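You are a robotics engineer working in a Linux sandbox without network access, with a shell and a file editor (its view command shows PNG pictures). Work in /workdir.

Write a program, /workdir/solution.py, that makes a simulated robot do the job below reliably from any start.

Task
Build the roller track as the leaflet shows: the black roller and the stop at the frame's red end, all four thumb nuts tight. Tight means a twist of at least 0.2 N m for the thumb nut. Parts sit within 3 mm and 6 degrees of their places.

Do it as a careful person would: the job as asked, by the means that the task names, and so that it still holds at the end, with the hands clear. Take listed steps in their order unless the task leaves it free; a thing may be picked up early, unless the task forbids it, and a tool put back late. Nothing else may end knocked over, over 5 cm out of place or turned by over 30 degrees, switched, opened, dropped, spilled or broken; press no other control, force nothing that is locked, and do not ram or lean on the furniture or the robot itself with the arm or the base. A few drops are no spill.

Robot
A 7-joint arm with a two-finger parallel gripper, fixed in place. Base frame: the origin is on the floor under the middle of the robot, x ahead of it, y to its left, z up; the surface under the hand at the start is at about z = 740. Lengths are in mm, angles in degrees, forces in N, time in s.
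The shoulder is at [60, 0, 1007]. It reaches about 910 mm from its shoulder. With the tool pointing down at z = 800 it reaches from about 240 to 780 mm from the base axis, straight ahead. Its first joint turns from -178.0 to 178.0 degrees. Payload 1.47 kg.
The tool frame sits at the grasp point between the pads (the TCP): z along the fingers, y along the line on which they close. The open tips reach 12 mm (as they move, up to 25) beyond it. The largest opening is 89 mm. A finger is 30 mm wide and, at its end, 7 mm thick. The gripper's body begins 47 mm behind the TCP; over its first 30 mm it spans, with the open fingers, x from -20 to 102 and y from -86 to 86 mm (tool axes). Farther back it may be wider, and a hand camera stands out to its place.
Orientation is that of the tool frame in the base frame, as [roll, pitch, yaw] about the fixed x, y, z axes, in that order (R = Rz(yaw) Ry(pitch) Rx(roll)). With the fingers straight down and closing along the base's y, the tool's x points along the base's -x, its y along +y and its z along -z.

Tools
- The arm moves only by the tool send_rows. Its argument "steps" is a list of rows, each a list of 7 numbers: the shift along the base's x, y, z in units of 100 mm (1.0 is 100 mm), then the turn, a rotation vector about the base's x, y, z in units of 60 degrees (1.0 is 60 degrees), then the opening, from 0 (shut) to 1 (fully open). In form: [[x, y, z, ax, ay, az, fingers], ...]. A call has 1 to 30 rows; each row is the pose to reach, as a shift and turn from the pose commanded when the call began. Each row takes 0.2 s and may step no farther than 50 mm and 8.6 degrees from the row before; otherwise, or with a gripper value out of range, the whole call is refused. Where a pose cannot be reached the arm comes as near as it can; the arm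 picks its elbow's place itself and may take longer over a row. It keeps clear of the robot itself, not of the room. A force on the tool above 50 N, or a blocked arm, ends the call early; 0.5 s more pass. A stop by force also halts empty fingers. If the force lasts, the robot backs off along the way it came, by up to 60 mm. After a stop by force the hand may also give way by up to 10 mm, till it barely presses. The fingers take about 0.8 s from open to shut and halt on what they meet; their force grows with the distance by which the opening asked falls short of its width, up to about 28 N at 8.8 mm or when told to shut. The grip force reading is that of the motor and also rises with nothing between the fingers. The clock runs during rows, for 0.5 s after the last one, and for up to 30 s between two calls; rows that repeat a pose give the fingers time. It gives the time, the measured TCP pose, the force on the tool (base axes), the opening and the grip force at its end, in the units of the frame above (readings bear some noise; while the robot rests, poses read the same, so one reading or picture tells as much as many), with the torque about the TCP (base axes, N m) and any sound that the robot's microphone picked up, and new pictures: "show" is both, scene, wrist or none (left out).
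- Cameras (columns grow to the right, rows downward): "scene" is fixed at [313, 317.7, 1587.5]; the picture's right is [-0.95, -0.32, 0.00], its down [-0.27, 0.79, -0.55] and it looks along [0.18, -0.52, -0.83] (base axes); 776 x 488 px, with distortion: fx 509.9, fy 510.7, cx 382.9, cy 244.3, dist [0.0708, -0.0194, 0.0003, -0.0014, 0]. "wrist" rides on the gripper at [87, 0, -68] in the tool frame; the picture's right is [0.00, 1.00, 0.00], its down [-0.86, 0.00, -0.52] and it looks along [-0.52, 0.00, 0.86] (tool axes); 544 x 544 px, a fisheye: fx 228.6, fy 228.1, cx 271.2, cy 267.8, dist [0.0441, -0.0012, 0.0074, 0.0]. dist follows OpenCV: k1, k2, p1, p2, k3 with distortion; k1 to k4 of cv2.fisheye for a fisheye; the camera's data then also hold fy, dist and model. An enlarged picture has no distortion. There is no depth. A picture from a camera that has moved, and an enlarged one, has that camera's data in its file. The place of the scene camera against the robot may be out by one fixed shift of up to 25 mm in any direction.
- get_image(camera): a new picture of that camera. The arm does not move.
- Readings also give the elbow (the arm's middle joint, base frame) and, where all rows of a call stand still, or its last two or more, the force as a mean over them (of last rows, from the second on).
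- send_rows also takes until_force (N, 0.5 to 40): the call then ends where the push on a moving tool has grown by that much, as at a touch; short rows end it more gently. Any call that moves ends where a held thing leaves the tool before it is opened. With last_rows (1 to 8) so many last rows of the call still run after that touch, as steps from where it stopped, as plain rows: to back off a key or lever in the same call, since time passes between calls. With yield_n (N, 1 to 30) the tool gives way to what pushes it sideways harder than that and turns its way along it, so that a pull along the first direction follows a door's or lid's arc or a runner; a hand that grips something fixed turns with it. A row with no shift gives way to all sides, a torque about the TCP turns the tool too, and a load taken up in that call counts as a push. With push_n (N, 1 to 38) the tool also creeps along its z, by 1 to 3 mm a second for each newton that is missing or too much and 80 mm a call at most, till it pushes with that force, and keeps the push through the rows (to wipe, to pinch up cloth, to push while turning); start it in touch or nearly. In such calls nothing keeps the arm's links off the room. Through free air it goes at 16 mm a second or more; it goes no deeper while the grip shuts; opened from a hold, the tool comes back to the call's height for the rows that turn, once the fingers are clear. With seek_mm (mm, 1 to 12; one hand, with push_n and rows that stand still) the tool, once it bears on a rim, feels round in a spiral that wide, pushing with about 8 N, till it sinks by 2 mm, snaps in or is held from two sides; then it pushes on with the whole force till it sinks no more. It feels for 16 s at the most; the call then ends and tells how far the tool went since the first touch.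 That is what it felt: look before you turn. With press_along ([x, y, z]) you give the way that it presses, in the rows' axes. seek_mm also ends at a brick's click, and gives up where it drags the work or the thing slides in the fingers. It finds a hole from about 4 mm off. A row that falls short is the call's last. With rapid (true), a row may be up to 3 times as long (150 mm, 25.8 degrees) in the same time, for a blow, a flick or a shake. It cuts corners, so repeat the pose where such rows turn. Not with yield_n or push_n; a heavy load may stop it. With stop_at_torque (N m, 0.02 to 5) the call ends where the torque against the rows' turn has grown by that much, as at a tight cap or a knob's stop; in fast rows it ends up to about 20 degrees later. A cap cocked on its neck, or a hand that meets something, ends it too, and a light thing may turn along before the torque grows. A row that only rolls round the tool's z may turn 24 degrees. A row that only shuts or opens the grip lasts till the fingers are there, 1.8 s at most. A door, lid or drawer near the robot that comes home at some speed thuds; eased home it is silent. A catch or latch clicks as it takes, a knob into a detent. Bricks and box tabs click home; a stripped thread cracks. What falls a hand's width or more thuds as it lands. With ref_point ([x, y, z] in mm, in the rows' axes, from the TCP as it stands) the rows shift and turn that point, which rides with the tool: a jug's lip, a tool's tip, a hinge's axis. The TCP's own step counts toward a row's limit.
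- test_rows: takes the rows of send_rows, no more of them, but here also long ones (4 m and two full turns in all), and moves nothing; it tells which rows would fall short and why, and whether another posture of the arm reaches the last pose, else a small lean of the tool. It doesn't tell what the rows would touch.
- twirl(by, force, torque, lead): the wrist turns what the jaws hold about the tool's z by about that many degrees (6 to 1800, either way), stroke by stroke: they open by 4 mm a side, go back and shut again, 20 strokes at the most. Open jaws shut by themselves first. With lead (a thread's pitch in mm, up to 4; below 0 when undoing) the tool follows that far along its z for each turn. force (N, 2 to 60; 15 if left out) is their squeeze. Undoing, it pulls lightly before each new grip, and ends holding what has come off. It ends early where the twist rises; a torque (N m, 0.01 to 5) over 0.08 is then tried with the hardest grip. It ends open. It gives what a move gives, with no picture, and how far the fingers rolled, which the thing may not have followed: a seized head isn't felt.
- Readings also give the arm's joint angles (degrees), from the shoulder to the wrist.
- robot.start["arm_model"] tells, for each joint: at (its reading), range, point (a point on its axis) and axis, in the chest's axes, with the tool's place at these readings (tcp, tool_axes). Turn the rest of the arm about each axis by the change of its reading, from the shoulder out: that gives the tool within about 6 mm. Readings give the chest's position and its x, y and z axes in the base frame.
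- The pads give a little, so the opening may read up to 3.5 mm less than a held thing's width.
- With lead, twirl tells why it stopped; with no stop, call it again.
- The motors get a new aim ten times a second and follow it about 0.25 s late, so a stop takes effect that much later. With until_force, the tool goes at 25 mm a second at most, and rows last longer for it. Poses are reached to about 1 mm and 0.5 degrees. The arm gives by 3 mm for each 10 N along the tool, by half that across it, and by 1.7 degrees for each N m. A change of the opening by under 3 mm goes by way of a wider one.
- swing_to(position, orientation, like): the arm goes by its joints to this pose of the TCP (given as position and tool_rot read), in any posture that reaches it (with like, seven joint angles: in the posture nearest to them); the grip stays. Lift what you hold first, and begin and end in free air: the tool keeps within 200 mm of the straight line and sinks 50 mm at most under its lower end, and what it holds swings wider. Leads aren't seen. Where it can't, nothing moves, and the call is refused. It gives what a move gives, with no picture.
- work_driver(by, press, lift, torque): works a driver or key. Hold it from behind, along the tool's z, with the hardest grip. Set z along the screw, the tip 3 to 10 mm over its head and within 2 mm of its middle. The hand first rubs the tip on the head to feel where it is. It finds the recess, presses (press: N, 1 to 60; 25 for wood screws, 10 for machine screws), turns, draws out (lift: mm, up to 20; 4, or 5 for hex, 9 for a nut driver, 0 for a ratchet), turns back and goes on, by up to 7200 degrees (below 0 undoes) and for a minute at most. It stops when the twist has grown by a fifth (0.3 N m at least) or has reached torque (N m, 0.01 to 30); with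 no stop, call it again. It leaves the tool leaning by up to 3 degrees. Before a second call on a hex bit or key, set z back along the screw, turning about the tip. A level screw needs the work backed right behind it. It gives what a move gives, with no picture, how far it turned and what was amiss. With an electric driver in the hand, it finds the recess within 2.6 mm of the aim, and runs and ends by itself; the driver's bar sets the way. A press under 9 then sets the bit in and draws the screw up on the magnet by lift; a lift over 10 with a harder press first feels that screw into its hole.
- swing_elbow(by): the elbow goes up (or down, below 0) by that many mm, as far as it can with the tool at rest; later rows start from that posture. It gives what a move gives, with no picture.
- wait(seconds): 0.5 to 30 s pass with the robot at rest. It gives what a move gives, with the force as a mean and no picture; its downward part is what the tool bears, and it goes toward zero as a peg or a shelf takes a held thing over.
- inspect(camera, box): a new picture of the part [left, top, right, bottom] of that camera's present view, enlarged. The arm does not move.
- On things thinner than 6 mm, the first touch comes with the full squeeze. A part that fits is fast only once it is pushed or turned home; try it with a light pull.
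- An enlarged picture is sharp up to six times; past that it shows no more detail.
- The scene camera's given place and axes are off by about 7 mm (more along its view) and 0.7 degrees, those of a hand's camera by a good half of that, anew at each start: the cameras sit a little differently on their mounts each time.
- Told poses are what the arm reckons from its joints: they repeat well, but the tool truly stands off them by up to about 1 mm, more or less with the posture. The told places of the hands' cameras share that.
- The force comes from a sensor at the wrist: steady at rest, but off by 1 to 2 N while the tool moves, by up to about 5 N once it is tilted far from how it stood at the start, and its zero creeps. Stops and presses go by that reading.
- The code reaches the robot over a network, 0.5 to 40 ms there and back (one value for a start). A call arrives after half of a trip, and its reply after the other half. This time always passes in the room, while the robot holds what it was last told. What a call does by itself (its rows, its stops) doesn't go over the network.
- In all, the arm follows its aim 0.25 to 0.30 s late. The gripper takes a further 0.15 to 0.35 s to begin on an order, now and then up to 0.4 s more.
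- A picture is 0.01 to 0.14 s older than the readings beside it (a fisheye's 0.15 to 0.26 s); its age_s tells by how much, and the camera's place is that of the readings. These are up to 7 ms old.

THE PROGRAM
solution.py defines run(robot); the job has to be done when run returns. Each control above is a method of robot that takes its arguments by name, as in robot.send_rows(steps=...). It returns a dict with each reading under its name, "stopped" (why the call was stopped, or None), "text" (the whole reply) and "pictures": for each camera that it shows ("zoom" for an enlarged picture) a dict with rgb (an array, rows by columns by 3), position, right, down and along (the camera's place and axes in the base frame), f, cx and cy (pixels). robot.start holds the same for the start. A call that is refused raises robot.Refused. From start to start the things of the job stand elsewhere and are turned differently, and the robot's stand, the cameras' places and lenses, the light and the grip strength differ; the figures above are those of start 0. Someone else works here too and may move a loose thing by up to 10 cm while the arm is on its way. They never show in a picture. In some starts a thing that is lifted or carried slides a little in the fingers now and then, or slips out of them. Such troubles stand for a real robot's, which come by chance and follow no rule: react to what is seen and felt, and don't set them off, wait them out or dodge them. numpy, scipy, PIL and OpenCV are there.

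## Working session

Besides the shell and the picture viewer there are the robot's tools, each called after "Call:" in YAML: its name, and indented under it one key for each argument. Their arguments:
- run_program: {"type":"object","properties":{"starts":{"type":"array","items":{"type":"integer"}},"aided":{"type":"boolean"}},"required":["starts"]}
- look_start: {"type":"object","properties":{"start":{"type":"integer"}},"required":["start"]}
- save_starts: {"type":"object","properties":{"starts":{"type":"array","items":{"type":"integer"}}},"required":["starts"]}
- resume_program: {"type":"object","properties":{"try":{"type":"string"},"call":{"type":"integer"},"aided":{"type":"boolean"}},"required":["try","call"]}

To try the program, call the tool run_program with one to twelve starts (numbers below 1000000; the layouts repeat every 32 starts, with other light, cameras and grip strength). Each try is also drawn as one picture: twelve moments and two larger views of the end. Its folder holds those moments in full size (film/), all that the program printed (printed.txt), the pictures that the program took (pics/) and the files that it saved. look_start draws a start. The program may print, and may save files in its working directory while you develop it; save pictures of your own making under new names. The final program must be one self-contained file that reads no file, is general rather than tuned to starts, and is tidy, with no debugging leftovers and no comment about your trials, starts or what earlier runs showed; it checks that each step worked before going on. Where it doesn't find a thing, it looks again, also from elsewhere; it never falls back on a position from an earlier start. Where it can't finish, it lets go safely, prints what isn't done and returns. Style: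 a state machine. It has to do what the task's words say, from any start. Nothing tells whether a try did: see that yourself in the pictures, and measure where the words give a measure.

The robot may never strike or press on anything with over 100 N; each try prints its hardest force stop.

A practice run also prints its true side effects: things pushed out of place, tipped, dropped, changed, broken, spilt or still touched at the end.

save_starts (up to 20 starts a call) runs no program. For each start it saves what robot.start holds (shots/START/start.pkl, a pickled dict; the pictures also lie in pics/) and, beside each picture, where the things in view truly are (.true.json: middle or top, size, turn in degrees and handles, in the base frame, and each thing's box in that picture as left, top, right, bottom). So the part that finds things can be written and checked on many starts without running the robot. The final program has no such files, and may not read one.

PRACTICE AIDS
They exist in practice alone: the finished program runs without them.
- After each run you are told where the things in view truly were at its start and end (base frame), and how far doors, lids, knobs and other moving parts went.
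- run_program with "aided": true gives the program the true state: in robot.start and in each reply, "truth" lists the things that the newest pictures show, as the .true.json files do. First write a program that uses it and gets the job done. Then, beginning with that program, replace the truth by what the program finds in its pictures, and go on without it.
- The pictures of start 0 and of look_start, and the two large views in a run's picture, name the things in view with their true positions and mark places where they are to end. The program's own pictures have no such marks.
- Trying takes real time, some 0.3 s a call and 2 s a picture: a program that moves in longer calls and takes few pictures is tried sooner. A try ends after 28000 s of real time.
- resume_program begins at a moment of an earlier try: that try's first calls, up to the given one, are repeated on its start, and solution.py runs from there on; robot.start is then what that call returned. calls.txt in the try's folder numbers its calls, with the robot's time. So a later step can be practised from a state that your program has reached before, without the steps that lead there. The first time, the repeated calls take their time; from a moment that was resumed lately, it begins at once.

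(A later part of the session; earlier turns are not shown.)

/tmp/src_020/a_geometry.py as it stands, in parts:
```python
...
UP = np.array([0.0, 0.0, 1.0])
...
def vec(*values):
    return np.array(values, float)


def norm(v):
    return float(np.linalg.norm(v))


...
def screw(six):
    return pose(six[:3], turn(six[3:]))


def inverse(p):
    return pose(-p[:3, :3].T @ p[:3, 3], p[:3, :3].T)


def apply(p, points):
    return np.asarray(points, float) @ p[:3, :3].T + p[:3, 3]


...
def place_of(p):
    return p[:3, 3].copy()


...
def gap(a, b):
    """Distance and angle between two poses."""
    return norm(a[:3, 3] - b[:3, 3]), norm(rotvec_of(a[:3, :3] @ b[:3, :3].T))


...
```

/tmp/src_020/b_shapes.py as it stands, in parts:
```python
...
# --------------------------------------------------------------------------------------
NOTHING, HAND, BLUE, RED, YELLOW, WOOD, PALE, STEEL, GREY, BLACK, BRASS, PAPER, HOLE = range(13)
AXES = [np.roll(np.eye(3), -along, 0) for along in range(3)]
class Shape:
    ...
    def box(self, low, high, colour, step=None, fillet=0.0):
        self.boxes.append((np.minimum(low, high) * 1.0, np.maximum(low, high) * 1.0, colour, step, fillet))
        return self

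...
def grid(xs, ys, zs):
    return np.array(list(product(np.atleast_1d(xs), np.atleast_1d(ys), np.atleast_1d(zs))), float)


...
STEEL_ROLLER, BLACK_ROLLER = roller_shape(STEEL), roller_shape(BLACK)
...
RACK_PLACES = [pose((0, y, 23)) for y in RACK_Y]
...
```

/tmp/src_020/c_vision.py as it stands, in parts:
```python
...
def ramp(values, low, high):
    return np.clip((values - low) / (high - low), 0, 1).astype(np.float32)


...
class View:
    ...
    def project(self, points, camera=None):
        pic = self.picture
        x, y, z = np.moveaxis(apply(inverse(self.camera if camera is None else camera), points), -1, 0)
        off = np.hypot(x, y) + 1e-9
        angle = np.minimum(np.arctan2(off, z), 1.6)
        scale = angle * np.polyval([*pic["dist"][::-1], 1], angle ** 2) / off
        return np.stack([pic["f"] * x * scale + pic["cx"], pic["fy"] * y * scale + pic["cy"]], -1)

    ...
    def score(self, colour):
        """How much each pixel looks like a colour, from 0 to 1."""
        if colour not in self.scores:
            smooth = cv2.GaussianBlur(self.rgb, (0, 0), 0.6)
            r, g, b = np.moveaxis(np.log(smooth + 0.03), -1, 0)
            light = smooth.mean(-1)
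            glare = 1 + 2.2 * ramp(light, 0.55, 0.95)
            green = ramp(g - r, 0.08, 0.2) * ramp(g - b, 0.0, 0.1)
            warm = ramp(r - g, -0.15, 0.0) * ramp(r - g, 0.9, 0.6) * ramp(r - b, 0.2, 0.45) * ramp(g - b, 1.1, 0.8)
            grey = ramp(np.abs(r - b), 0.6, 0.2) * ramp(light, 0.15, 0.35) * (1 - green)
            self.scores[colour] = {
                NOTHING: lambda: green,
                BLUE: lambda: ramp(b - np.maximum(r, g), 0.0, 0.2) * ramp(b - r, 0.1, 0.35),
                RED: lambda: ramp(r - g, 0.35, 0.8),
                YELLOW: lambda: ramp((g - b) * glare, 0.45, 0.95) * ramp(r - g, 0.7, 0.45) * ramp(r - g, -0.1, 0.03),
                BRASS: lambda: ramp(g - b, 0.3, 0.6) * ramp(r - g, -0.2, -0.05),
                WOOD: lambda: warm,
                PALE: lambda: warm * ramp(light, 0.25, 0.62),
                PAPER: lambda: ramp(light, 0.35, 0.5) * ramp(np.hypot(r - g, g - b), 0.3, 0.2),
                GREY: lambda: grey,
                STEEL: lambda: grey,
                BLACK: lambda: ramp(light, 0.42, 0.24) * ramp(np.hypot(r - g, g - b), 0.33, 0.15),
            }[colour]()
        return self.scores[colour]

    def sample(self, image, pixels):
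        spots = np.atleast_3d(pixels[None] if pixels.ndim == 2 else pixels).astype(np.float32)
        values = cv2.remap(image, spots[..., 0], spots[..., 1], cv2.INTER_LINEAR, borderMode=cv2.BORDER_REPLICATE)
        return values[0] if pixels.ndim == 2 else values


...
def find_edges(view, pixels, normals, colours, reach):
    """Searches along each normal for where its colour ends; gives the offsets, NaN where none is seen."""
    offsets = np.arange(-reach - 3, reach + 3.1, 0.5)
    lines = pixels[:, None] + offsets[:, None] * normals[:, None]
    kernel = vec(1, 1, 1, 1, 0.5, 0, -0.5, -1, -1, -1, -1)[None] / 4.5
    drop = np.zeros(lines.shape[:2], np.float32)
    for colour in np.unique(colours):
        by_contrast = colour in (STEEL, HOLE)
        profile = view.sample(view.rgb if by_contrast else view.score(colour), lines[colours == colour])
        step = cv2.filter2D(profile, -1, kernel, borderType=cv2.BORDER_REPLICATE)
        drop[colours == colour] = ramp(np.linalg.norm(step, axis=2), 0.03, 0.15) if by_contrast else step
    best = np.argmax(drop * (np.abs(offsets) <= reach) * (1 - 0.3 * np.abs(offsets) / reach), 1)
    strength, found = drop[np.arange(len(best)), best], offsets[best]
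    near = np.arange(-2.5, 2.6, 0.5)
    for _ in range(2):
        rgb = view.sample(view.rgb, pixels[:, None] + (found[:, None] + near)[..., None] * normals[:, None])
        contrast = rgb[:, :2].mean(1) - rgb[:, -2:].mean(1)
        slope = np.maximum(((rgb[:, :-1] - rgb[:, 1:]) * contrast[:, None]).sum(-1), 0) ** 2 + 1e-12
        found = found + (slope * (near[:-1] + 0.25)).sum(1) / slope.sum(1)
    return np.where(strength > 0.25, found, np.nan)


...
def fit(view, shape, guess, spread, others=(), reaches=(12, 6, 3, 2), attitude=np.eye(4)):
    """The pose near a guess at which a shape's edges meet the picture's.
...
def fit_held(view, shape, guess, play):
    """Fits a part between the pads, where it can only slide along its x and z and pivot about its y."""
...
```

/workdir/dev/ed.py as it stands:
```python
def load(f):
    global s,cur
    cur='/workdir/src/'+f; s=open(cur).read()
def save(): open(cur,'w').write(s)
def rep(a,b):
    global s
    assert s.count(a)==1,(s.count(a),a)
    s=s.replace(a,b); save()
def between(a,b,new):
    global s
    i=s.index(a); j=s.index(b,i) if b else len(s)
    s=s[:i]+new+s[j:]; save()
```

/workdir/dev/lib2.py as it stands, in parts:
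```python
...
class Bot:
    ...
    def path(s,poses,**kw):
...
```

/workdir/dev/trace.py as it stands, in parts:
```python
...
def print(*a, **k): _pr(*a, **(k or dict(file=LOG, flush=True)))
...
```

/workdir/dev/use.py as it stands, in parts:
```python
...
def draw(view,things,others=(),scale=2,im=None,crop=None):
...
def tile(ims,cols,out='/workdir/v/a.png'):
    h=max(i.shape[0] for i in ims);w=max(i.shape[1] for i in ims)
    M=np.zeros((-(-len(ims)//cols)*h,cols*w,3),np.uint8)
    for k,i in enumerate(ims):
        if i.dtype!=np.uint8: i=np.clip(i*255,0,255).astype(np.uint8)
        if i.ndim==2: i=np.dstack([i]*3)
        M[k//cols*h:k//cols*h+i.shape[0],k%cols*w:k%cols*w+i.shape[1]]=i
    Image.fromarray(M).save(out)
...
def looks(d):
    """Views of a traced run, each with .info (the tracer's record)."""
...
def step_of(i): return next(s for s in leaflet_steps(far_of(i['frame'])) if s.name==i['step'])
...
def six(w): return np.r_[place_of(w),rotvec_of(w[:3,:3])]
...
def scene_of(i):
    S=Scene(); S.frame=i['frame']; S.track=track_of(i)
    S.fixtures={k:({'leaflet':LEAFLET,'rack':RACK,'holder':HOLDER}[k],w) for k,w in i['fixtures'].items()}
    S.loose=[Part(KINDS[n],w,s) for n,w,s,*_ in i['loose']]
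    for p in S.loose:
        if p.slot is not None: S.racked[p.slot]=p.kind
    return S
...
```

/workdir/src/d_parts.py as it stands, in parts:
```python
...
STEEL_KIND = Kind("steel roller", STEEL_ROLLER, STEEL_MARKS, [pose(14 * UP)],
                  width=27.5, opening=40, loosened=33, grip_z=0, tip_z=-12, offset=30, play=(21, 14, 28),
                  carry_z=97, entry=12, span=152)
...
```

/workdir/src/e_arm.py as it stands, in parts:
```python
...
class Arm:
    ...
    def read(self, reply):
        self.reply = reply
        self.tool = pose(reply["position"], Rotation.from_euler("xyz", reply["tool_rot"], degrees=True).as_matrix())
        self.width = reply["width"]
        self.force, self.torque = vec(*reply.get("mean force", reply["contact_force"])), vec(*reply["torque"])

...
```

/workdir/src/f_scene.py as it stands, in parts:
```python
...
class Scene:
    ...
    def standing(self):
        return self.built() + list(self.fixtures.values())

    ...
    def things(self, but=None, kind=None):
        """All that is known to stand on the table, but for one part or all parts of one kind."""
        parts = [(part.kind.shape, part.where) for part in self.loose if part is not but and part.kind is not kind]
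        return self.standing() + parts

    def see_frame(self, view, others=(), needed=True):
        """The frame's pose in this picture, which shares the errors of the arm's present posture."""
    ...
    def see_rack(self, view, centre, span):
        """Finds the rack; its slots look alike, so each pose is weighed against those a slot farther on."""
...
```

```bash
cd /workdir && cat > dev/evroll.py <<'EOF'
# evroll.py [held|seat|rack|stray]: roller vision on stored looks
exec(open('/workdir/dev/use.py').read())
runs=sorted(os.path.basename(d) for p in ('020','021') for d in glob.glob(f'/workdir/runs/{p}_start*'))
what=sys.argv[1]; part=int(sys.argv[2]) if len(sys.argv)>2 else None
if part is not None: runs=runs[part::2]
rng=np.random.default_rng(1)
for r in runs:
    V=looks(r); out=[]; t0=time.time()
    for k,v in enumerate(V):
        i=v.info
        if 'steel' not in i['step'] or (r=='021_start27' and k>24): continue
        st=step_of(i); S=scene_of(i)
        if what=='held' and i['state']=='align':
            f=fit_held(v,STEEL_KIND,v.tool@i['held'],S.standing()) if 'others' in fit_held.__code__.co_varnames else fit_held(v,STEEL_ROLLER,v.tool@i['held'],STEEL_KIND.play)
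            d=six(inverse(v.tool@i['held'])@f.where); out.append('%.2f(%.1f %.1f %.1f)'%(f.share,d[0],d[2],d[4]))
        if what=='pert' and i['state']=='align' and k%2:
            true=fit(v,STEEL_ROLLER,v.tool@i['held'],(7,.3,2,.05,1,.1),(),(5,3,2)).where
            p=vec(rng.uniform(-8,8),0,rng.uniform(-1,8),0,rng.uniform(-25,25),0); g=true@screw(p)
            f=fit_held(v,STEEL_KIND,g,S.standing()) if 'others' in fit_held.__code__.co_varnames else fit_held(v,STEEL_ROLLER,g,STEEL_KIND.play)
            d=six(inverse(true)@f.where); out.append('%.2f'%f.share+('' if norm(d)<3 else '!(%.0f %.0f %.0f)'%(d[0],d[2],d[4])))
        if what=='seat' and i['state']=='check':
            fr=S.see_frame(v,[(STEEL_ROLLER,S.frame@st.seat)]); sl=np.degrees(12/152)
            fs=[fit(v,STEEL_ROLLER,fr@st.seat@screw((0,0,z,0,a,0)),(2,0.3,0.05,0.1,0.05,0.2),[(S.track,fr)],(5,3,2)) for z,a in [(0,0),(6,sl),(6,-sl),(12,0)]]
            out.append('%.2f/%.2f'%(fs[0].share,max(f.share for f in fs[1:])))
        if what=='rack' and i['state']=='approach':
            S.see_rack(v,place_of(v.tool),290); rack=S.fixtures['rack'][1]
            ps=[p for p in S.loose if p.slot is not None and gap(p.where,v.tool)[0]<190]
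            for p in ps: p.where=rack@RACK_PLACES[p.slot]
            out+=['%.2f'%min(fit(v,p.kind.shape,p.where,(2,1,0.5,0.01,0.3,0.5),S.things(p),(4,2)).share for p in ps)]
    print(r[2:],'%.0fs'%(time.time()-t0),*out,flush=True)
EOF
(python3 dev/evroll.py seat > /tmp/o_seat.txt; python3 dev/evroll.py rack > /tmp/o_rack.txt) & python3 dev/evroll.py pert > /tmp/o_pert.txt; wait; cat /tmp/o_seat.txt /tmp/o_rack.txt /tmp/o_pert.txt
```

```text
0_start0 1s 0.76/0.54 0.79/0.66 0.50/0.46 0.64/0.60 0.88/0.66 0.81/0.65
0_start1 1s 0.73/0.61 0.79/0.64 0.77/0.48 0.73/0.59 0.85/0.70 0.89/0.65
0_start10 1s 0.95/0.71 0.91/0.68 0.78/0.69 0.76/0.58 0.46/0.57 0.78/0.61 0.55/0.62 0.72/0.58
0_start11 1s 0.59/0.60 0.71/0.62 0.61/0.59 0.63/0.66 0.87/0.81 0.93/0.84
0_start12 1s 0.45/0.50 0.81/0.65 0.70/0.73 0.60/0.64 0.59/0.54 0.87/0.78 0.91/0.82
0_start13 1s 0.54/0.55 0.83/0.65 0.79/0.65 0.77/0.64 0.86/0.74 0.90/0.75
0_start14 1s 0.71/0.54 0.77/0.68 0.64/0.58 0.65/0.59 0.89/0.67 0.84/0.77
0_start23 1s 0.49/0.58 0.76/0.62 0.81/0.64 0.64/0.61 0.75/0.65 0.80/0.75 0.90/0.82
0_start3 1s 0.91/0.75 0.91/0.74 0.83/0.71 0.81/0.65 0.59/0.67 0.81/0.65 0.49/0.62 0.66/0.55
0_start4 1s 0.69/0.53 0.73/0.70 0.60/0.67 0.85/0.72 0.59/0.61 0.95/0.76 0.93/0.84
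0_start8 1s 0.64/0.57 0.82/0.74 0.68/0.64 0.60/0.62 0.92/0.84 0.90/0.76
0_start9 1s 0.89/0.75 0.84/0.74 0.82/0.71 0.85/0.71 0.58/0.63 0.83/0.70 0.47/0.64 0.66/0.52
1_start10 1s 0.88/0.72 0.91/0.74 0.80/0.74 0.80/0.64 0.44/0.64 0.74/0.62 0.46/0.61 0.64/0.58
1_start12 1s 0.57/0.47 0.70/0.72 0.54/0.60 0.85/0.78 0.59/0.60 0.86/0.74 0.85/0.70
1_start17 1s 0.74/0.55 0.84/0.77 0.80/0.66 0.74/0.59 0.94/0.67 0.87/0.82
1_start18 1s 0.53/0.62 0.79/0.65 0.79/0.69 0.58/0.57 0.66/0.59 0.86/0.71 0.89/0.74
1_start19 1s 0.71/0.49 0.71/0.66 0.63/0.57 0.71/0.61 0.84/0.81 0.89/0.79
1_start21 1s 0.58/0.57 0.78/0.66 0.61/0.63 0.65/0.59 0.88/0.81 0.93/0.83
1_start22 1s 0.78/0.55 0.78/0.75 0.73/0.64 0.76/0.64 0.88/0.76 0.86/0.73
1_start24 1s 0.68/0.45 0.62/0.60 0.57/0.63 0.60/0.57 0.91/0.69 0.88/0.77
1_start25 1s 0.73/0.59 0.67/0.73 0.61/0.64 0.65/0.59 0.91/0.64 0.81/0.69
1_start26 1s 0.57/0.53 0.69/0.72 0.54/0.54 0.61/0.62 0.88/0.69 0.90/0.66
1_start27 1s 0.91/0.74 0.83/0.73 0.83/0.74 0.83/0.64 0.49/0.62 0.77/0.65
1_start29 1s 0.86/0.54 0.86/0.66 0.72/0.64 0.73/0.59 0.90/0.76 0.88/0.73
0_start0 1s 0.84 0.81 0.61 0.65 0.71 0.94
0_start1 1s 0.86 0.80 0.72 0.81 0.71 0.94
0_start10 1s 0.78 0.77 0.63 0.72 0.61 0.82
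0_start11 1s 0.80 0.81 0.80 0.79 0.61 0.92
0_start12 1s 0.76 0.71 0.75 0.74 0.57 0.85
0_start13 1s 0.68 0.78 0.72 0.80 0.72 0.89
0_start14 1s 0.79 0.71 0.68 0.71 0.63 0.86
0_start0 0s 0.83 0.87 0.84
0_start1 0s 0.82 0.98 0.92
0_start10 0s 0.91 0.90
0_start11 0s 0.83 0.87 0.89
0_start12 0s 0.87 0.88
0_start13 0s 0.89 0.89 0.88
0_start14 3s 0.77 0.85 0.82
0_start23 0s 0.89 0.90
0_start3 0s 0.87 0.85
0_start4 0s 0.87 0.91
0_start8 1s 0.83 0.90 0.85
0_start9 3s 0.76 0.87
1_start10 0s 0.90 0.93
1_start12 0s 0.92 0.90 0.81!(0 3 1) 0.81
1_start17 3s 0.73 0.87 0.94
1_start18 0s 0.88
1_start19 0s 0.88 0.88
1_start21 0s 0.80 0.95 0.91
1_start22 0s 0.85 0.91 0.84
1_start24 0s 0.81 0.89 0.94
1_start25 4s 0.78 0.83 0.87
1_start26 0s 0.81 0.88 0.81
1_start27 0s 0.87 0.89 0.85
1_start29 0s 0.83 0.84 0.79!(0 3 2)Traceback (most recent call last):
  File "/workdir/dev/evroll.py", line 29, in <module>
    out+=['%.2f'%min(fit(v,p.kind.shape,p.where,(2,1,0.5,0.01,0.3,0.5),S.things(p),(4,2)).share for p in ps)]
                 ~~~^^^^^^^^^^^^^^^^^^^^^^^^^^^^^^^^^^^^^^^^^^^^^^^^^^^^^^^^^^^^^^^^^^^^^^^^^^^^^^^^^^^^^^^^
ValueError: min() iterable argument is empty
```

```bash
cd /workdir && cat > /tmp/v1.py <<'EOF'
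exec(open('/workdir/dev/use.py').read())
ims=[]
for r,n in (('021_start10',4),('020_start0',2),('021_start26',2),('020_start12',0)):
    V=[v for v in looks(r) if v.info['state']=='check']; v=V[n]; i=v.info; st=step_of(i); S=scene_of(i)
    fr=S.see_frame(v,[(STEEL_ROLLER,S.frame@st.seat)])
    f=fit(v,STEEL_ROLLER,fr@st.seat,(2,0.3,0.05,0.1,0.05,0.2),[(S.track,fr)],(5,3,2))
    c=v.project(place_of(f.where)).astype(int); box=(slice(max(c[1]-135,0),c[1]+115),slice(c[0]-45,c[0]+45))
    sm=cv2.GaussianBlur(v.rgb,(0,0),0.8); r_,g,b=np.moveaxis(np.log(sm+0.03),-1,0)
    big=lambda a: cv2.resize(a[box],None,fx=4,fy=4,interpolation=cv2.INTER_CUBIC)
    d=draw(v,[(STEEL_ROLLER,f.where)],[(S.track,fr)],scale=4)[box[0].start*4:box[0].stop*4,box[1].start*4:box[1].stop*4]
    ims+=[np.clip((d/255)**0.7,0,1)]
    print(f.share)
tile(ims,4)
EOF
python3 /tmp/v1.py
```

```text
0.44047619047619047
0.5
0.5405405405405406
0.4520547945205479
```

View /workdir/v/a.png

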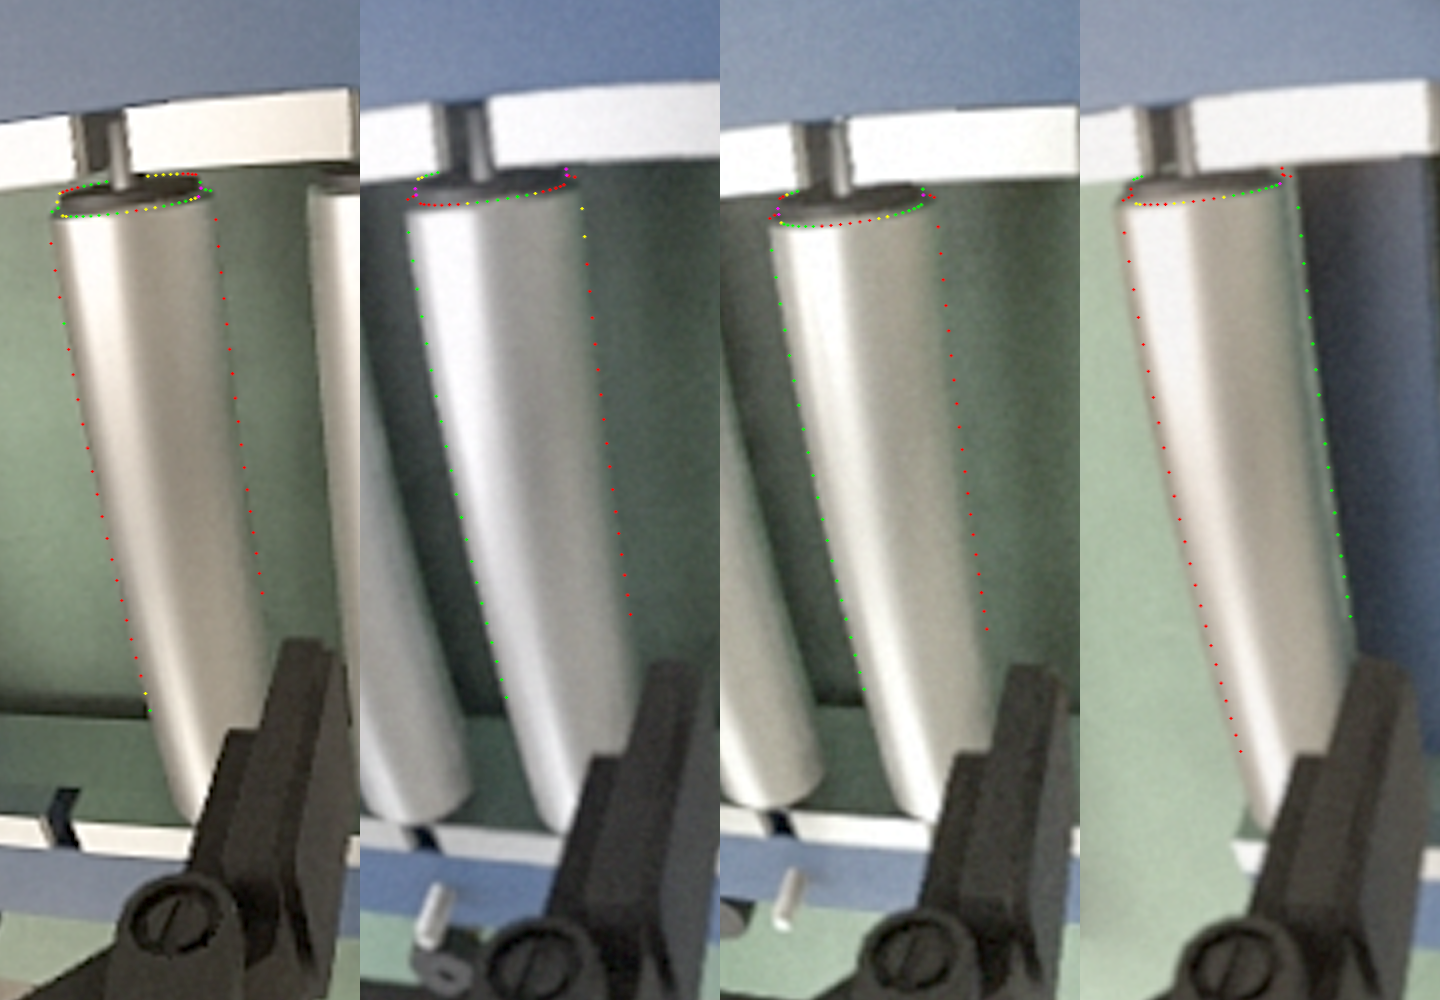

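```bash
cd /workdir && cat > /tmp/v2.py <<'EOF'
exec(open('/workdir/dev/use.py').read())
ims=[];ims2=[]
def chroma(v):
    sm=cv2.GaussianBlur(v.rgb,(0,0),0.8); r,g,b=np.moveaxis(np.log(sm+0.03),-1,0); return r,g,b
for r,st_,n in (('021_start10','check',4),('020_start0','check',2),('021_start26','check',2),('020_start12','check',0),('021_start10','align',2),('020_start9','align',3),('021_start17','approach',1),('020_start13','approach',2)):
    V=[v for v in looks(r) if v.info['state']==st_]; v=V[n]; i=v.info; st=step_of(i)
    p=place_of(i['frame']@st.seat) if st_!='approach' else place_of(v.tool)-45*UP
    c=v.project(p).astype(int); box=(slice(max(c[1]-160,0),c[1]+110),slice(c[0]-50,c[0]+50))
    R,G,B=chroma(v)
    big=lambda a: cv2.resize(a[box],None,fx=2,fy=2,interpolation=cv2.INTER_CUBIC)
    ims+=[big(np.clip(v.rgb,0,1)**0.7)]
    ims2+=[big(np.clip(np.dstack([0.5+1.5*(R-G),0.5+0*G,0.5+1.5*(B-G)]),0,1))]
    w=v.sample(np.dstack([R-G,B-G,G]).astype(np.float32),v.project(apply(i['frame']@st.seat,grid(np.linspace(20,55,8),0,14)))); print(r,w.mean(0),i['table'])
tile(ims+ims2,8)
EOF
python3 /tmp/v2.py
```

```text
021_start10 [-0.1  -0.05 -0.43] [109.71 128.    99.56]
020_start0 [-0.08 -0.04 -0.03] [100.23 126.   108.66]
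021_start26 [-0.1  -0.02 -0.03] [113.42 140.   112.59]
020_start12 [-0.13 -0.01 -0.09] [123.88 146.   116.8 ]
021_start10 [-0.08 -0.1  -0.56] [105.59 123.    96.19]
020_start9 [-0.09 -0.09 -0.7 ] [102.39 127.   111.88]
021_start17 [-0.27 -0.17 -1.18] [145.38 180.   153.  ]
020_start13 [-0.09 -0.09 -0.33] [129.74 159.   138.41]
```

View /workdir/v/a.png

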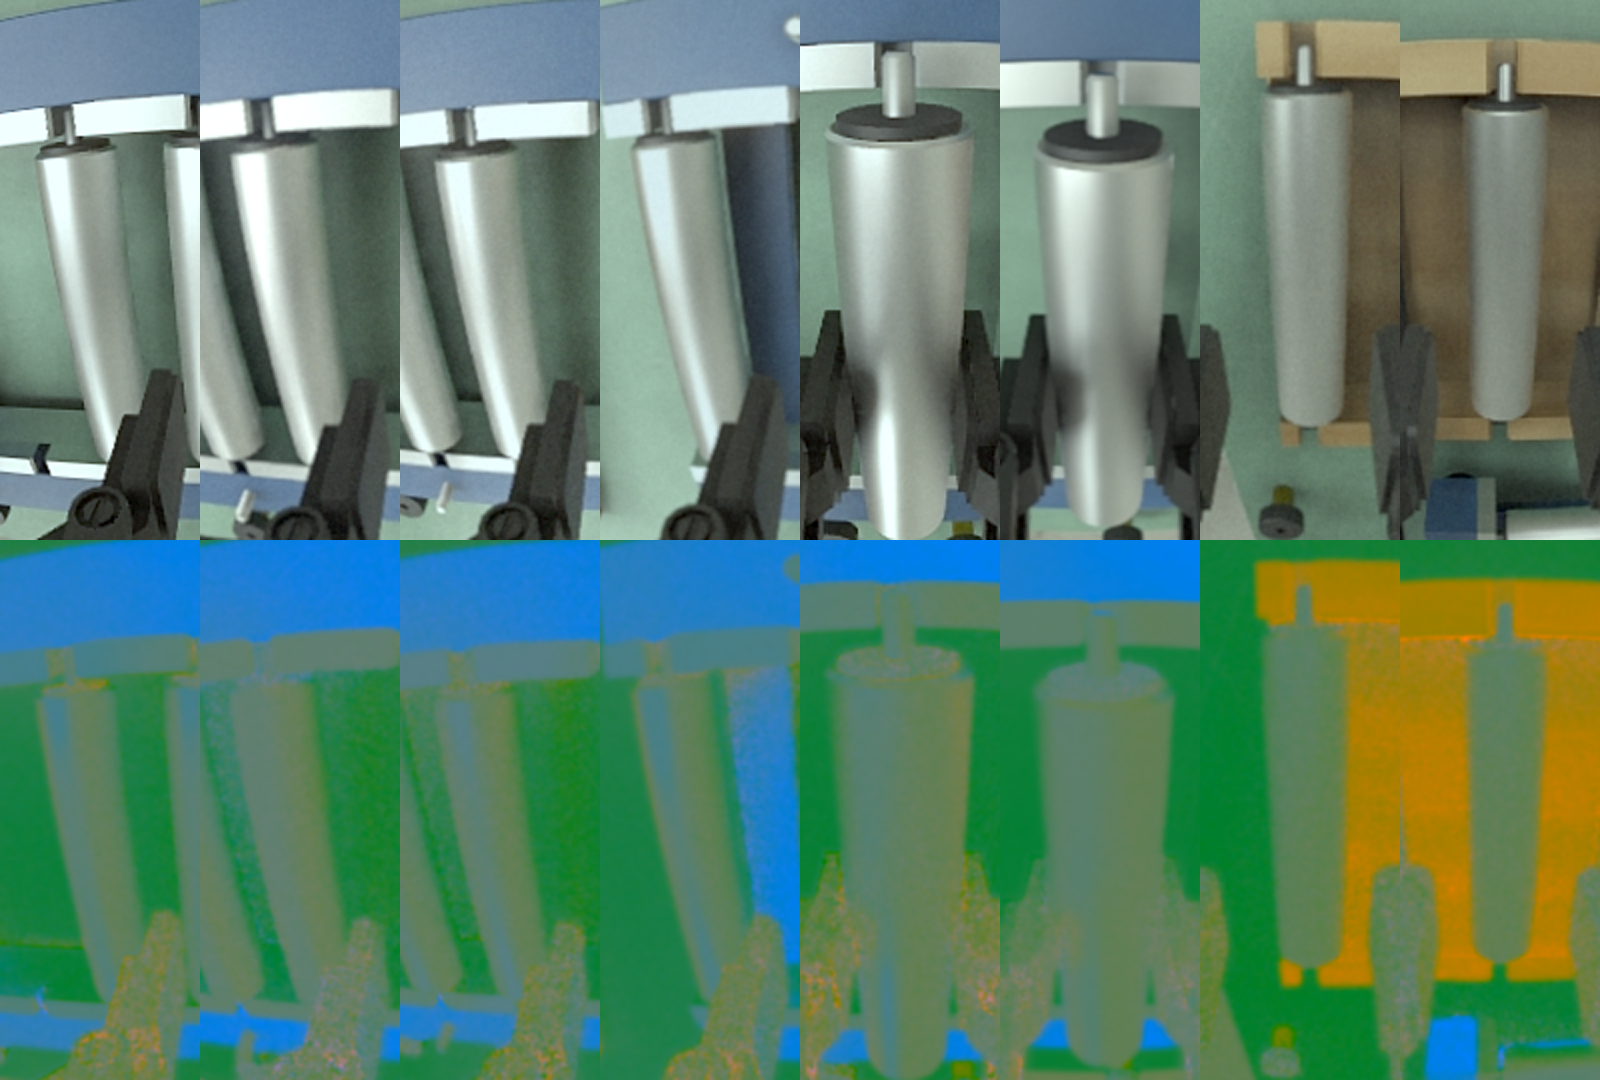

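```bash
cd /workdir && cat > /tmp/e2.py <<'EOF'
exec(open('/workdir/dev/ed.py').read())
load('c_vision.py')
rep('''                GREY: lambda: grey,
''','''                GREY: lambda: grey,
                TINTED: lambda: ramp(np.hypot(r - g + 0.09, b - g + 0.07), 0.06, 0.14),
''')
rep('''        drop[colours == colour] = ramp(np.linalg.norm(step, axis=2), 0.03, 0.15) if by_contrast else step
''','''        drop[colours == colour] = ramp(np.linalg.norm(step, axis=2), 0.03, 0.15) if by_contrast else step
    steel = colours == STEEL
    if steel.any():
        tinted = view.sample(view.score(TINTED), lines[steel])
        drop[steel] *= np.roll(cv2.blur(tinted, (5, 1)), -4, 1) * (1 - 0.7 * np.roll(cv2.blur(tinted, (5, 1)), 6, 1))
''')
load('a_geometry.py')
load('b_shapes.py')
rep("PAPER, HOLE = range(13)","PAPER, HOLE, TINTED = range(14)")
EOF
python3 /tmp/e2.py; sed -i "s/for p in ps)\]$/for p in ps)] if ps else []/" dev/evroll.py; (python3 dev/evroll.py seat 0 > /tmp/o_seat.txt; python3 dev/evroll.py rack 0 > /tmp/o_rack.txt) & python3 dev/evroll.py held 0 > /tmp/o_held.txt; wait; cat /tmp/o_seat.txt /tmp/o_rack.txt /tmp/o_held.txt
```

```text
0_start0 1s 0.70/0.49 0.70/0.59 0.48/0.47 0.64/0.53 0.88/0.60 0.81/0.61
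0_start10 1s 0.95/0.65 0.82/0.60 0.73/0.51 0.72/0.45 0.44/0.51 0.71/0.51 0.52/0.53 0.75/0.51
0_start12 1s 0.62/0.41 0.66/0.42 0.53/0.74 0.57/0.52 0.53/0.49 0.85/0.69 0.91/0.71
0_start14 1s 0.81/0.45 0.68/0.72 0.58/0.45 0.59/0.45 0.89/0.67 0.84/0.66
0_start3 1s 0.91/0.69 0.84/0.59 0.75/0.52 0.71/0.49 0.59/0.60 0.73/0.49 0.49/0.59 0.68/0.46
0_start8 1s 0.77/0.46 0.73/0.68 0.58/0.53 0.60/0.51 0.93/0.72 0.90/0.65
1_start10 1s 0.88/0.65 0.82/0.58 0.71/0.55 0.74/0.48 0.46/0.59 0.71/0.51 0.48/0.51 0.65/0.50
1_start17 1s 0.38/0.45 0.71/0.78 0.67/0.57 0.65/0.49 0.94/0.58 0.87/0.71
1_start19 1s 0.60/0.44 0.62/0.55 0.55/0.48 0.61/0.54 0.84/0.69 0.87/0.68
1_start22 1s 0.79/0.52 0.64/0.72 0.58/0.57 0.67/0.58 0.86/0.70 0.86/0.69
1_start25 1s 0.74/0.48 0.60/0.73 0.55/0.51 0.60/0.46 0.88/0.62 0.77/0.69
1_start27 1s 0.90/0.66 0.82/0.68 0.71/0.55 0.72/0.51 0.49/0.55 0.69/0.53
0_start0 2s 0.78 0.76 0.64 0.65 0.65 0.80
0_start10 2s 0.74 0.77 0.57 0.64 0.61 0.72
0_start12 1s 0.76 0.71 0.68 0.74 0.57 0.83
0_start14 2s 0.74 0.68 0.70 0.71 0.63 0.79
0_start3 2s 0.75 0.77 0.63 0.72 0.64 0.63 0.79
0_start8 1s 0.76 0.82 0.78 0.79 0.71 0.87
1_start10 2s 0.72 0.78 0.60 0.66 0.64 0.74
1_start17 2s 0.75 0.77 0.68 0.76 0.64 0.77
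1_start19 2s 0.86 0.80 0.81 0.82 0.21 0.67 0.22 0.85
1_start22 2s 0.68 0.61 0.58 0.68 0.49 0.81
1_start25 2s 0.69 0.72 0.65 0.62 0.61 0.65
1_start27 2s 0.74 0.80 0.74 0.67 0.56 0.68
0_start0 13s 0.77(-0.7 -0.5 1.6) 0.73(0.0 -0.2 1.1) 0.75(-0.3 -0.0 0.0) 0.78(-0.0 0.1 1.6) 0.73(-0.4 -0.2 1.4) 0.78(-0.3 0.6 1.7)
0_start10 0s 0.89(0.3 -1.4 1.4) 0.87(0.7 -1.1 1.2) 0.84(0.9 -0.3 1.1) 0.85(1.5 -1.2 1.5) 0.89(0.7 -1.3 0.9) 0.80(-0.2 -1.0 1.2)
0_start12 3s 0.88(0.8 -0.7 1.6) 0.71(-0.0 -1.8 1.3) 0.83(0.5 -2.5 1.3) 0.78(0.7 -0.8 1.4) 0.83(1.2 -1.0 1.2) 0.82(0.9 -1.4 1.3)
0_start14 11s 0.79(0.0 -1.3 1.3) 0.71(-0.4 -0.8 1.0) 0.78(0.1 -0.3 1.0) 0.77(0.9 -0.3 0.9) 0.80(0.9 -0.5 0.7) 0.75(0.1 -0.7 1.1)
0_start3 0s 0.83(0.1 -0.4 1.1) 0.83(1.1 -1.9 0.9) 0.83(0.6 -1.3 1.1) 0.86(0.4 -0.8 1.0) 0.86(0.5 -0.9 -1.0) 0.81(-0.4 -1.0 1.1)
0_start8 6s 0.85(0.7 -0.6 1.4) 0.75(-0.2 -1.2 0.7) 0.79(0.0 -0.3 1.0) 0.82(-0.3 -0.8 1.2) 0.79(-0.9 -1.6 1.2) 0.78(-0.4 -0.7 1.2)
1_start10 0s 0.87(0.3 -1.5 1.1) 0.88(0.8 -1.1 1.5) 0.88(0.2 -0.7 1.1) 0.87(0.6 -1.4 1.1) 0.91(0.7 -1.3 0.9) 0.83(0.2 -1.1 1.1)
1_start17 6s 0.82(-0.8 -1.6 1.5) 0.71(-0.5 -0.6 1.5) 0.87(-1.0 -1.1 1.3) 0.84(-0.5 -1.4 1.0) 0.77(-0.6 0.1 1.2) 0.86(-0.8 -1.8 1.4)
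1_start19 0s 0.89(0.5 -1.2 1.3) 0.85(0.4 -1.6 1.0) 0.88(0.4 -1.0 1.0) 0.84(0.1 -1.0 0.8) 0.89(0.6 -0.7 1.1) 0.92(0.9 -1.1 1.0)
1_start22 0s 0.84(0.0 -0.5 1.2) 0.83(0.1 -0.0 0.0) 0.92(0.9 -0.3 0.8) 0.86(0.6 -0.0 0.0) 0.88(-0.0 -1.0 0.9) 0.87(1.1 -0.0 0.0)
1_start25 3s 0.82(-0.7 -1.2 1.6) 0.77(-0.5 -1.5 1.1) 0.80(-0.9 -0.8 1.2) 0.85(-0.7 -1.1 1.3) 0.83(-0.2 -1.0 1.1) 0.87(-0.1 -1.5 1.3)
1_start27 3s 0.75(-0.9 -3.7 1.1) 0.78(0.1 -0.0 -0.0) 0.79(-1.3 -0.8 1.1) 0.89(-0.9 -1.3 1.2) 0.85(-1.2 -1.4 1.1) 0.82(0.1 -1.6 1.2)
```

```bash
cd /workdir && cat > /tmp/e2.py <<'EOF'
exec(open('/workdir/dev/ed.py').read())
load('c_vision.py')
rep('''    return np.where(strength > 0.25, found, np.nan)
''','''    found[steel] -= np.clip(found[steel], -1.5, 0)
    return np.where(strength > 0.25, found, np.nan)
''')
EOF
python3 /tmp/e2.py; (python3 dev/evroll.py seat 0 > /tmp/o_seat.txt; python3 dev/evroll.py rack 0 > /tmp/o_rack.txt) & python3 dev/evroll.py held 0 > /tmp/o_held.txt; wait; cat /tmp/o_seat.txt /tmp/o_rack.txt /tmp/o_held.txt
```

```text
0_start0 1s 0.84/0.58 0.82/0.63 0.71/0.58 0.85/0.59 0.90/0.75 0.87/0.76
0_start10 1s 1.00/0.80 0.84/0.68 0.76/0.64 0.75/0.57 0.72/0.67 0.70/0.62 0.75/0.59 0.68/0.68
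0_start12 1s 0.78/0.59 0.69/0.48 0.57/0.69 0.81/0.59 0.77/0.51 0.89/0.84 0.93/0.84
0_start14 1s 0.62/0.48 0.77/0.62 0.66/0.51 0.76/0.57 0.90/0.82 0.85/0.84
0_start3 1s 0.94/0.86 0.89/0.71 0.79/0.63 0.75/0.66 0.73/0.64 0.73/0.63 0.89/0.64 0.73/0.61
0_start8 1s 0.82/0.49 0.86/0.70 0.86/0.61 0.85/0.59 0.96/0.89 0.92/0.80
1_start10 1s 0.90/0.84 0.86/0.62 0.75/0.70 0.76/0.62 0.62/0.68 0.74/0.65 0.67/0.52 0.69/0.61
1_start17 1s 0.86/0.53 0.91/0.71 0.86/0.68 0.86/0.57 0.99/0.75 0.88/0.81
1_start19 1s 0.84/0.57 0.74/0.61 0.69/0.65 0.86/0.65 0.89/0.87 0.90/0.86
1_start22 1s 0.70/0.61 0.74/0.72 0.82/0.67 0.82/0.70 0.89/0.81 0.90/0.84
1_start25 1s 0.62/0.52 0.72/0.75 0.70/0.56 0.76/0.53 0.94/0.75 0.80/0.82
1_start27 1s 0.94/0.77 0.83/0.80 0.75/0.65 0.72/0.60 0.65/0.60 0.73/0.61
0_start0 2s 0.82 0.82 0.66 0.71 0.71 0.83
0_start10 2s 0.78 0.77 0.71 0.70 0.61 0.75
0_start12 2s 0.76 0.79 0.78 0.74 0.57 0.86
0_start14 2s 0.74 0.78 0.72 0.71 0.63 0.82
0_start3 2s 0.83 0.84 0.68 0.72 0.64 0.63 0.84
0_start8 2s 0.76 0.83 0.84 0.81 0.71 0.91
1_start10 2s 0.80 0.81 0.67 0.71 0.64 0.76
1_start17 2s 0.75 0.83 0.78 0.81 0.64 0.87
1_start19 2s 0.88 0.85 0.81 0.83 0.24 0.67 0.24 0.87
1_start22 2s 0.80 0.65 0.63 0.68 0.50 0.83
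1_start25 2s 0.79 0.75 0.70 0.65 0.64 0.68
1_start27 2s 0.80 0.80 0.74 0.72 0.56 0.64
0_start0 13s 0.78(-0.5 0.4 2.0) 0.72(0.1 0.3 1.3) 0.78(-0.3 -0.0 0.0) 0.78(0.1 0.7 2.1) 0.74(-0.3 0.8 2.0) 0.77(-0.1 1.8 1.8)
0_start10 0s 0.90(0.4 -0.9 1.5) 0.90(0.8 -0.4 1.4) 0.86(1.0 -0.0 1.2) 0.90(1.5 -0.8 1.6) 0.90(0.8 -0.5 1.2) 0.86(-0.1 -0.2 1.6)
0_start12 5s 0.90(0.9 -0.0 1.9) 0.74(0.2 -0.5 1.8) 0.86(0.5 -2.1 1.5) 0.81(0.8 -0.4 1.5) 0.85(1.2 -0.6 1.4) 0.83(0.9 -0.9 1.5)
0_start14 12s 0.85(0.1 -0.5 1.6) 0.68(-0.2 0.0 1.2) 0.79(0.4 1.2 1.5) 0.78(1.1 0.1 1.1) 0.80(1.3 0.0 0.0) 0.78(0.3 -0.1 1.2)
0_start3 0s 0.83(0.6 0.0 0.0) 0.87(1.2 -1.2 1.1) 0.83(0.7 -1.0 1.2) 0.88(0.6 0.2 1.4) 0.88(0.4 -0.5 -1.1) 0.82(-0.4 -0.8 1.2)
0_start8 4s 0.86(0.9 0.7 1.9) 0.76(0.4 2.5 2.3) 0.78(0.2 0.9 1.8) 0.81(-0.1 0.4 1.7) 0.80(-0.8 -1.0 1.5) 0.83(-0.2 -0.3 1.3)
1_start10 0s 0.89(0.4 -1.0 1.2) 0.94(0.9 -0.3 1.7) 0.90(0.2 -0.3 1.2) 0.90(0.7 -0.9 1.3) 0.92(0.8 -0.5 1.2) 0.86(0.3 -0.6 1.2)
1_start17 0s 0.83(-0.7 -1.0 1.7) 0.78(-0.4 -0.5 1.4) 0.89(-1.0 -1.0 1.3) 0.92(-0.5 -1.1 1.0) 0.85(-0.6 -0.2 1.6) 0.89(-0.7 -1.4 1.4)
1_start19 0s 0.92(0.6 -0.2 1.6) 0.83(0.6 -0.7 1.3) 0.90(0.5 -0.5 1.2) 0.88(0.1 -0.6 1.0) 0.91(0.6 -0.2 1.2) 0.94(1.0 -0.6 1.2)
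1_start22 0s 0.86(0.1 -0.0 1.3) 0.85(-0.1 0.2 0.7) 0.92(1.0 0.1 0.9) 0.86(0.6 -0.0 0.0) 0.87(0.0 -0.7 1.2) 0.91(0.7 -0.2 1.0)
1_start25 0s 0.85(-0.7 -0.9 1.8) 0.84(-0.5 -0.9 1.3) 0.81(-0.8 -0.4 1.3) 0.88(-0.6 -1.0 1.4) 0.85(-0.2 -0.9 1.2) 0.89(-0.1 -1.3 1.5)
1_start27 3s 0.77(-0.7 -3.0 1.2) 0.80(0.1 0.0 0.0) 0.81(-1.1 -0.4 1.2) 0.91(-0.9 -1.1 1.3) 0.91(-1.2 -1.1 1.2) 0.90(0.2 -1.1 1.4)
```

```bash
cd /workdir && cat > /tmp/v3.py <<'EOF'
exec(open('/workdir/dev/use.py').read())
V=looks('021_start27'); play=STEEL_KIND.play
held=V[25].info['held']
for k in (25,26,28):
    v=V[k]; guess=v.tool@held; S=scene_of(v.info)
    for others in ((),S.standing()):
        spread = vec(play[0] / 3, 0.3, play[1] / 3, 0.05, play[2] / 3, 0.1); R=[]; t=time.time()
        for x, z, pitch in sorted(grid(*(7 * np.arange(-(most // 7), most // 7 + 1) for most in (14,7,28))), key=norm):
            a = fit(v, STEEL_ROLLER, guess @ screw((x, 0, z, 0, pitch, 0)), spread, others, (10, 5, 3, 2))
            R.append((a.share,a.support,six(inverse(guess)@a.where)))
        print(k,len(others),'first',R[0],'%.1fs'%(time.time()-t))
        out=[]
        for r in sorted(R,key=lambda r:-r[0]):
            if all(norm(r[2]-o[2])>3 for o in out): out.append(r)
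        for o in out[:4]: print('    %.2f %.0f'%o[:2],o[2][[0,1,2,4]])
EOF
python3 /tmp/v3.py
```

```text
25 0 first (0.6103896103896104, 32.0, array([-0.69, -0.38, -3.02, -0.  ,  2.83, -0.1 ])) 1.5s
    0.75 41 [-0.84 -0.57 -1.69  5.4 ]
    0.70 36 [-0.73 -0.52 -4.05  3.53]
    0.66 34 [-0.89 -0.19  0.66  3.22]
    0.63 40 [-0.42 -0.76 -5.76  0.87]
25 4 first (0.6716417910447762, 34.0, array([-0.7 , -0.49, -3.72, -0.  ,  3.11, -0.1 ])) 5.8s
    0.78 40 [-0.72 -0.75 -5.45  3.98]
    0.72 46 [-0.03 -0.82 -5.53 -0.14]
    0.71 34 [-0.83 -0.5  -2.31  3.99]
    0.55 20 [ 2.46 -0.48 -3.49  4.31]
26 0 first (0.631578947368421, 34.0, array([-0.63, -0.  , -0.96, -0.  ,  2.55, -0.06])) 1.5s
    0.64 34 [-0.69 -0.02 -0.44  2.73]
    0.61 30 [-0.78  0.03  2.75  2.42]
    0.50 16 [ 1.05  0.13  0.23 -4.12]
    0.49 20 [-0.41 -0.08  1.12 -0.81]
26 4 first (0.6714285714285714, 35.5, array([-0.64,  0.  , -0.87, -0.  ,  2.59, -0.06])) 5.7s
    0.68 34 [-0.71 -0.07 -0.67  2.97]
    0.65 33 [-0.78  0.03  2.75  2.42]
    0.59 31 [-0.1  -0.27 -0.95 -0.67]
    0.47 12 [7.37 0.05 1.81 2.12]
28 0 first (0.6756756756756757, 38.0, array([-0.59,  0.01, -2.05, -0.  ,  2.92, -0.03])) 2.0s
    0.72 37 [-0.66  0.08 -2.6   3.8 ]
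    0.69 46 [-0.35 -0.08 -4.91  1.77]
    0.59 24 [ 1.04  0.31  0.08 -4.13]
    0.54 21 [ 8.45  0.05 -1.25  3.54]
28 4 first (0.6901408450704225, 38.0, array([-0.6 ,  0.01, -1.98, -0.  ,  2.91, -0.03])) 7.1s
    0.74 38 [-0.64  0.   -3.28  3.76]
    0.62 36 [-0.02 -0.08 -4.75 -0.36]
    0.55 22 [ 8.45  0.03 -1.27  3.62]
    0.52 18 [ 8.03  0.02 -2.99  6.16]
```

```bash
cd /workdir && cat > /tmp/v1.py <<'EOF'
exec(open('/workdir/dev/use.py').read())
ims=[]
V=looks('021_start27'); L=[(V[25],V[25].info['held']),(V[26],V[25].info['held'])]
for r,n in (('020_start0',1),('020_start14',1)):
    v=[v for v in looks(r) if v.info['state']=='align'][n]; L.append((v,v.info['held']))
for v,h in L:
    f=fit(v,STEEL_ROLLER,v.tool@h,(7,.3,.02,.05,.02,.1),(),(5,3,2))
    box=(slice(120,425),slice(225,322))
    v.picture=dict(v.picture,rgb=(255*(v.picture['rgb']/255)**0.6).astype(np.uint8))
    d=draw(v,[(STEEL_ROLLER,f.where)],scale=4)[box[0].start*4:box[0].stop*4,box[1].start*4:box[1].stop*4]
    ims+=[d]
    print(f.share)
tile(ims,4)
EOF
python3 /tmp/v1.py
```

```text
0.5977011494252874
0.5632183908045977
0.5913978494623656
0.5824175824175825
```

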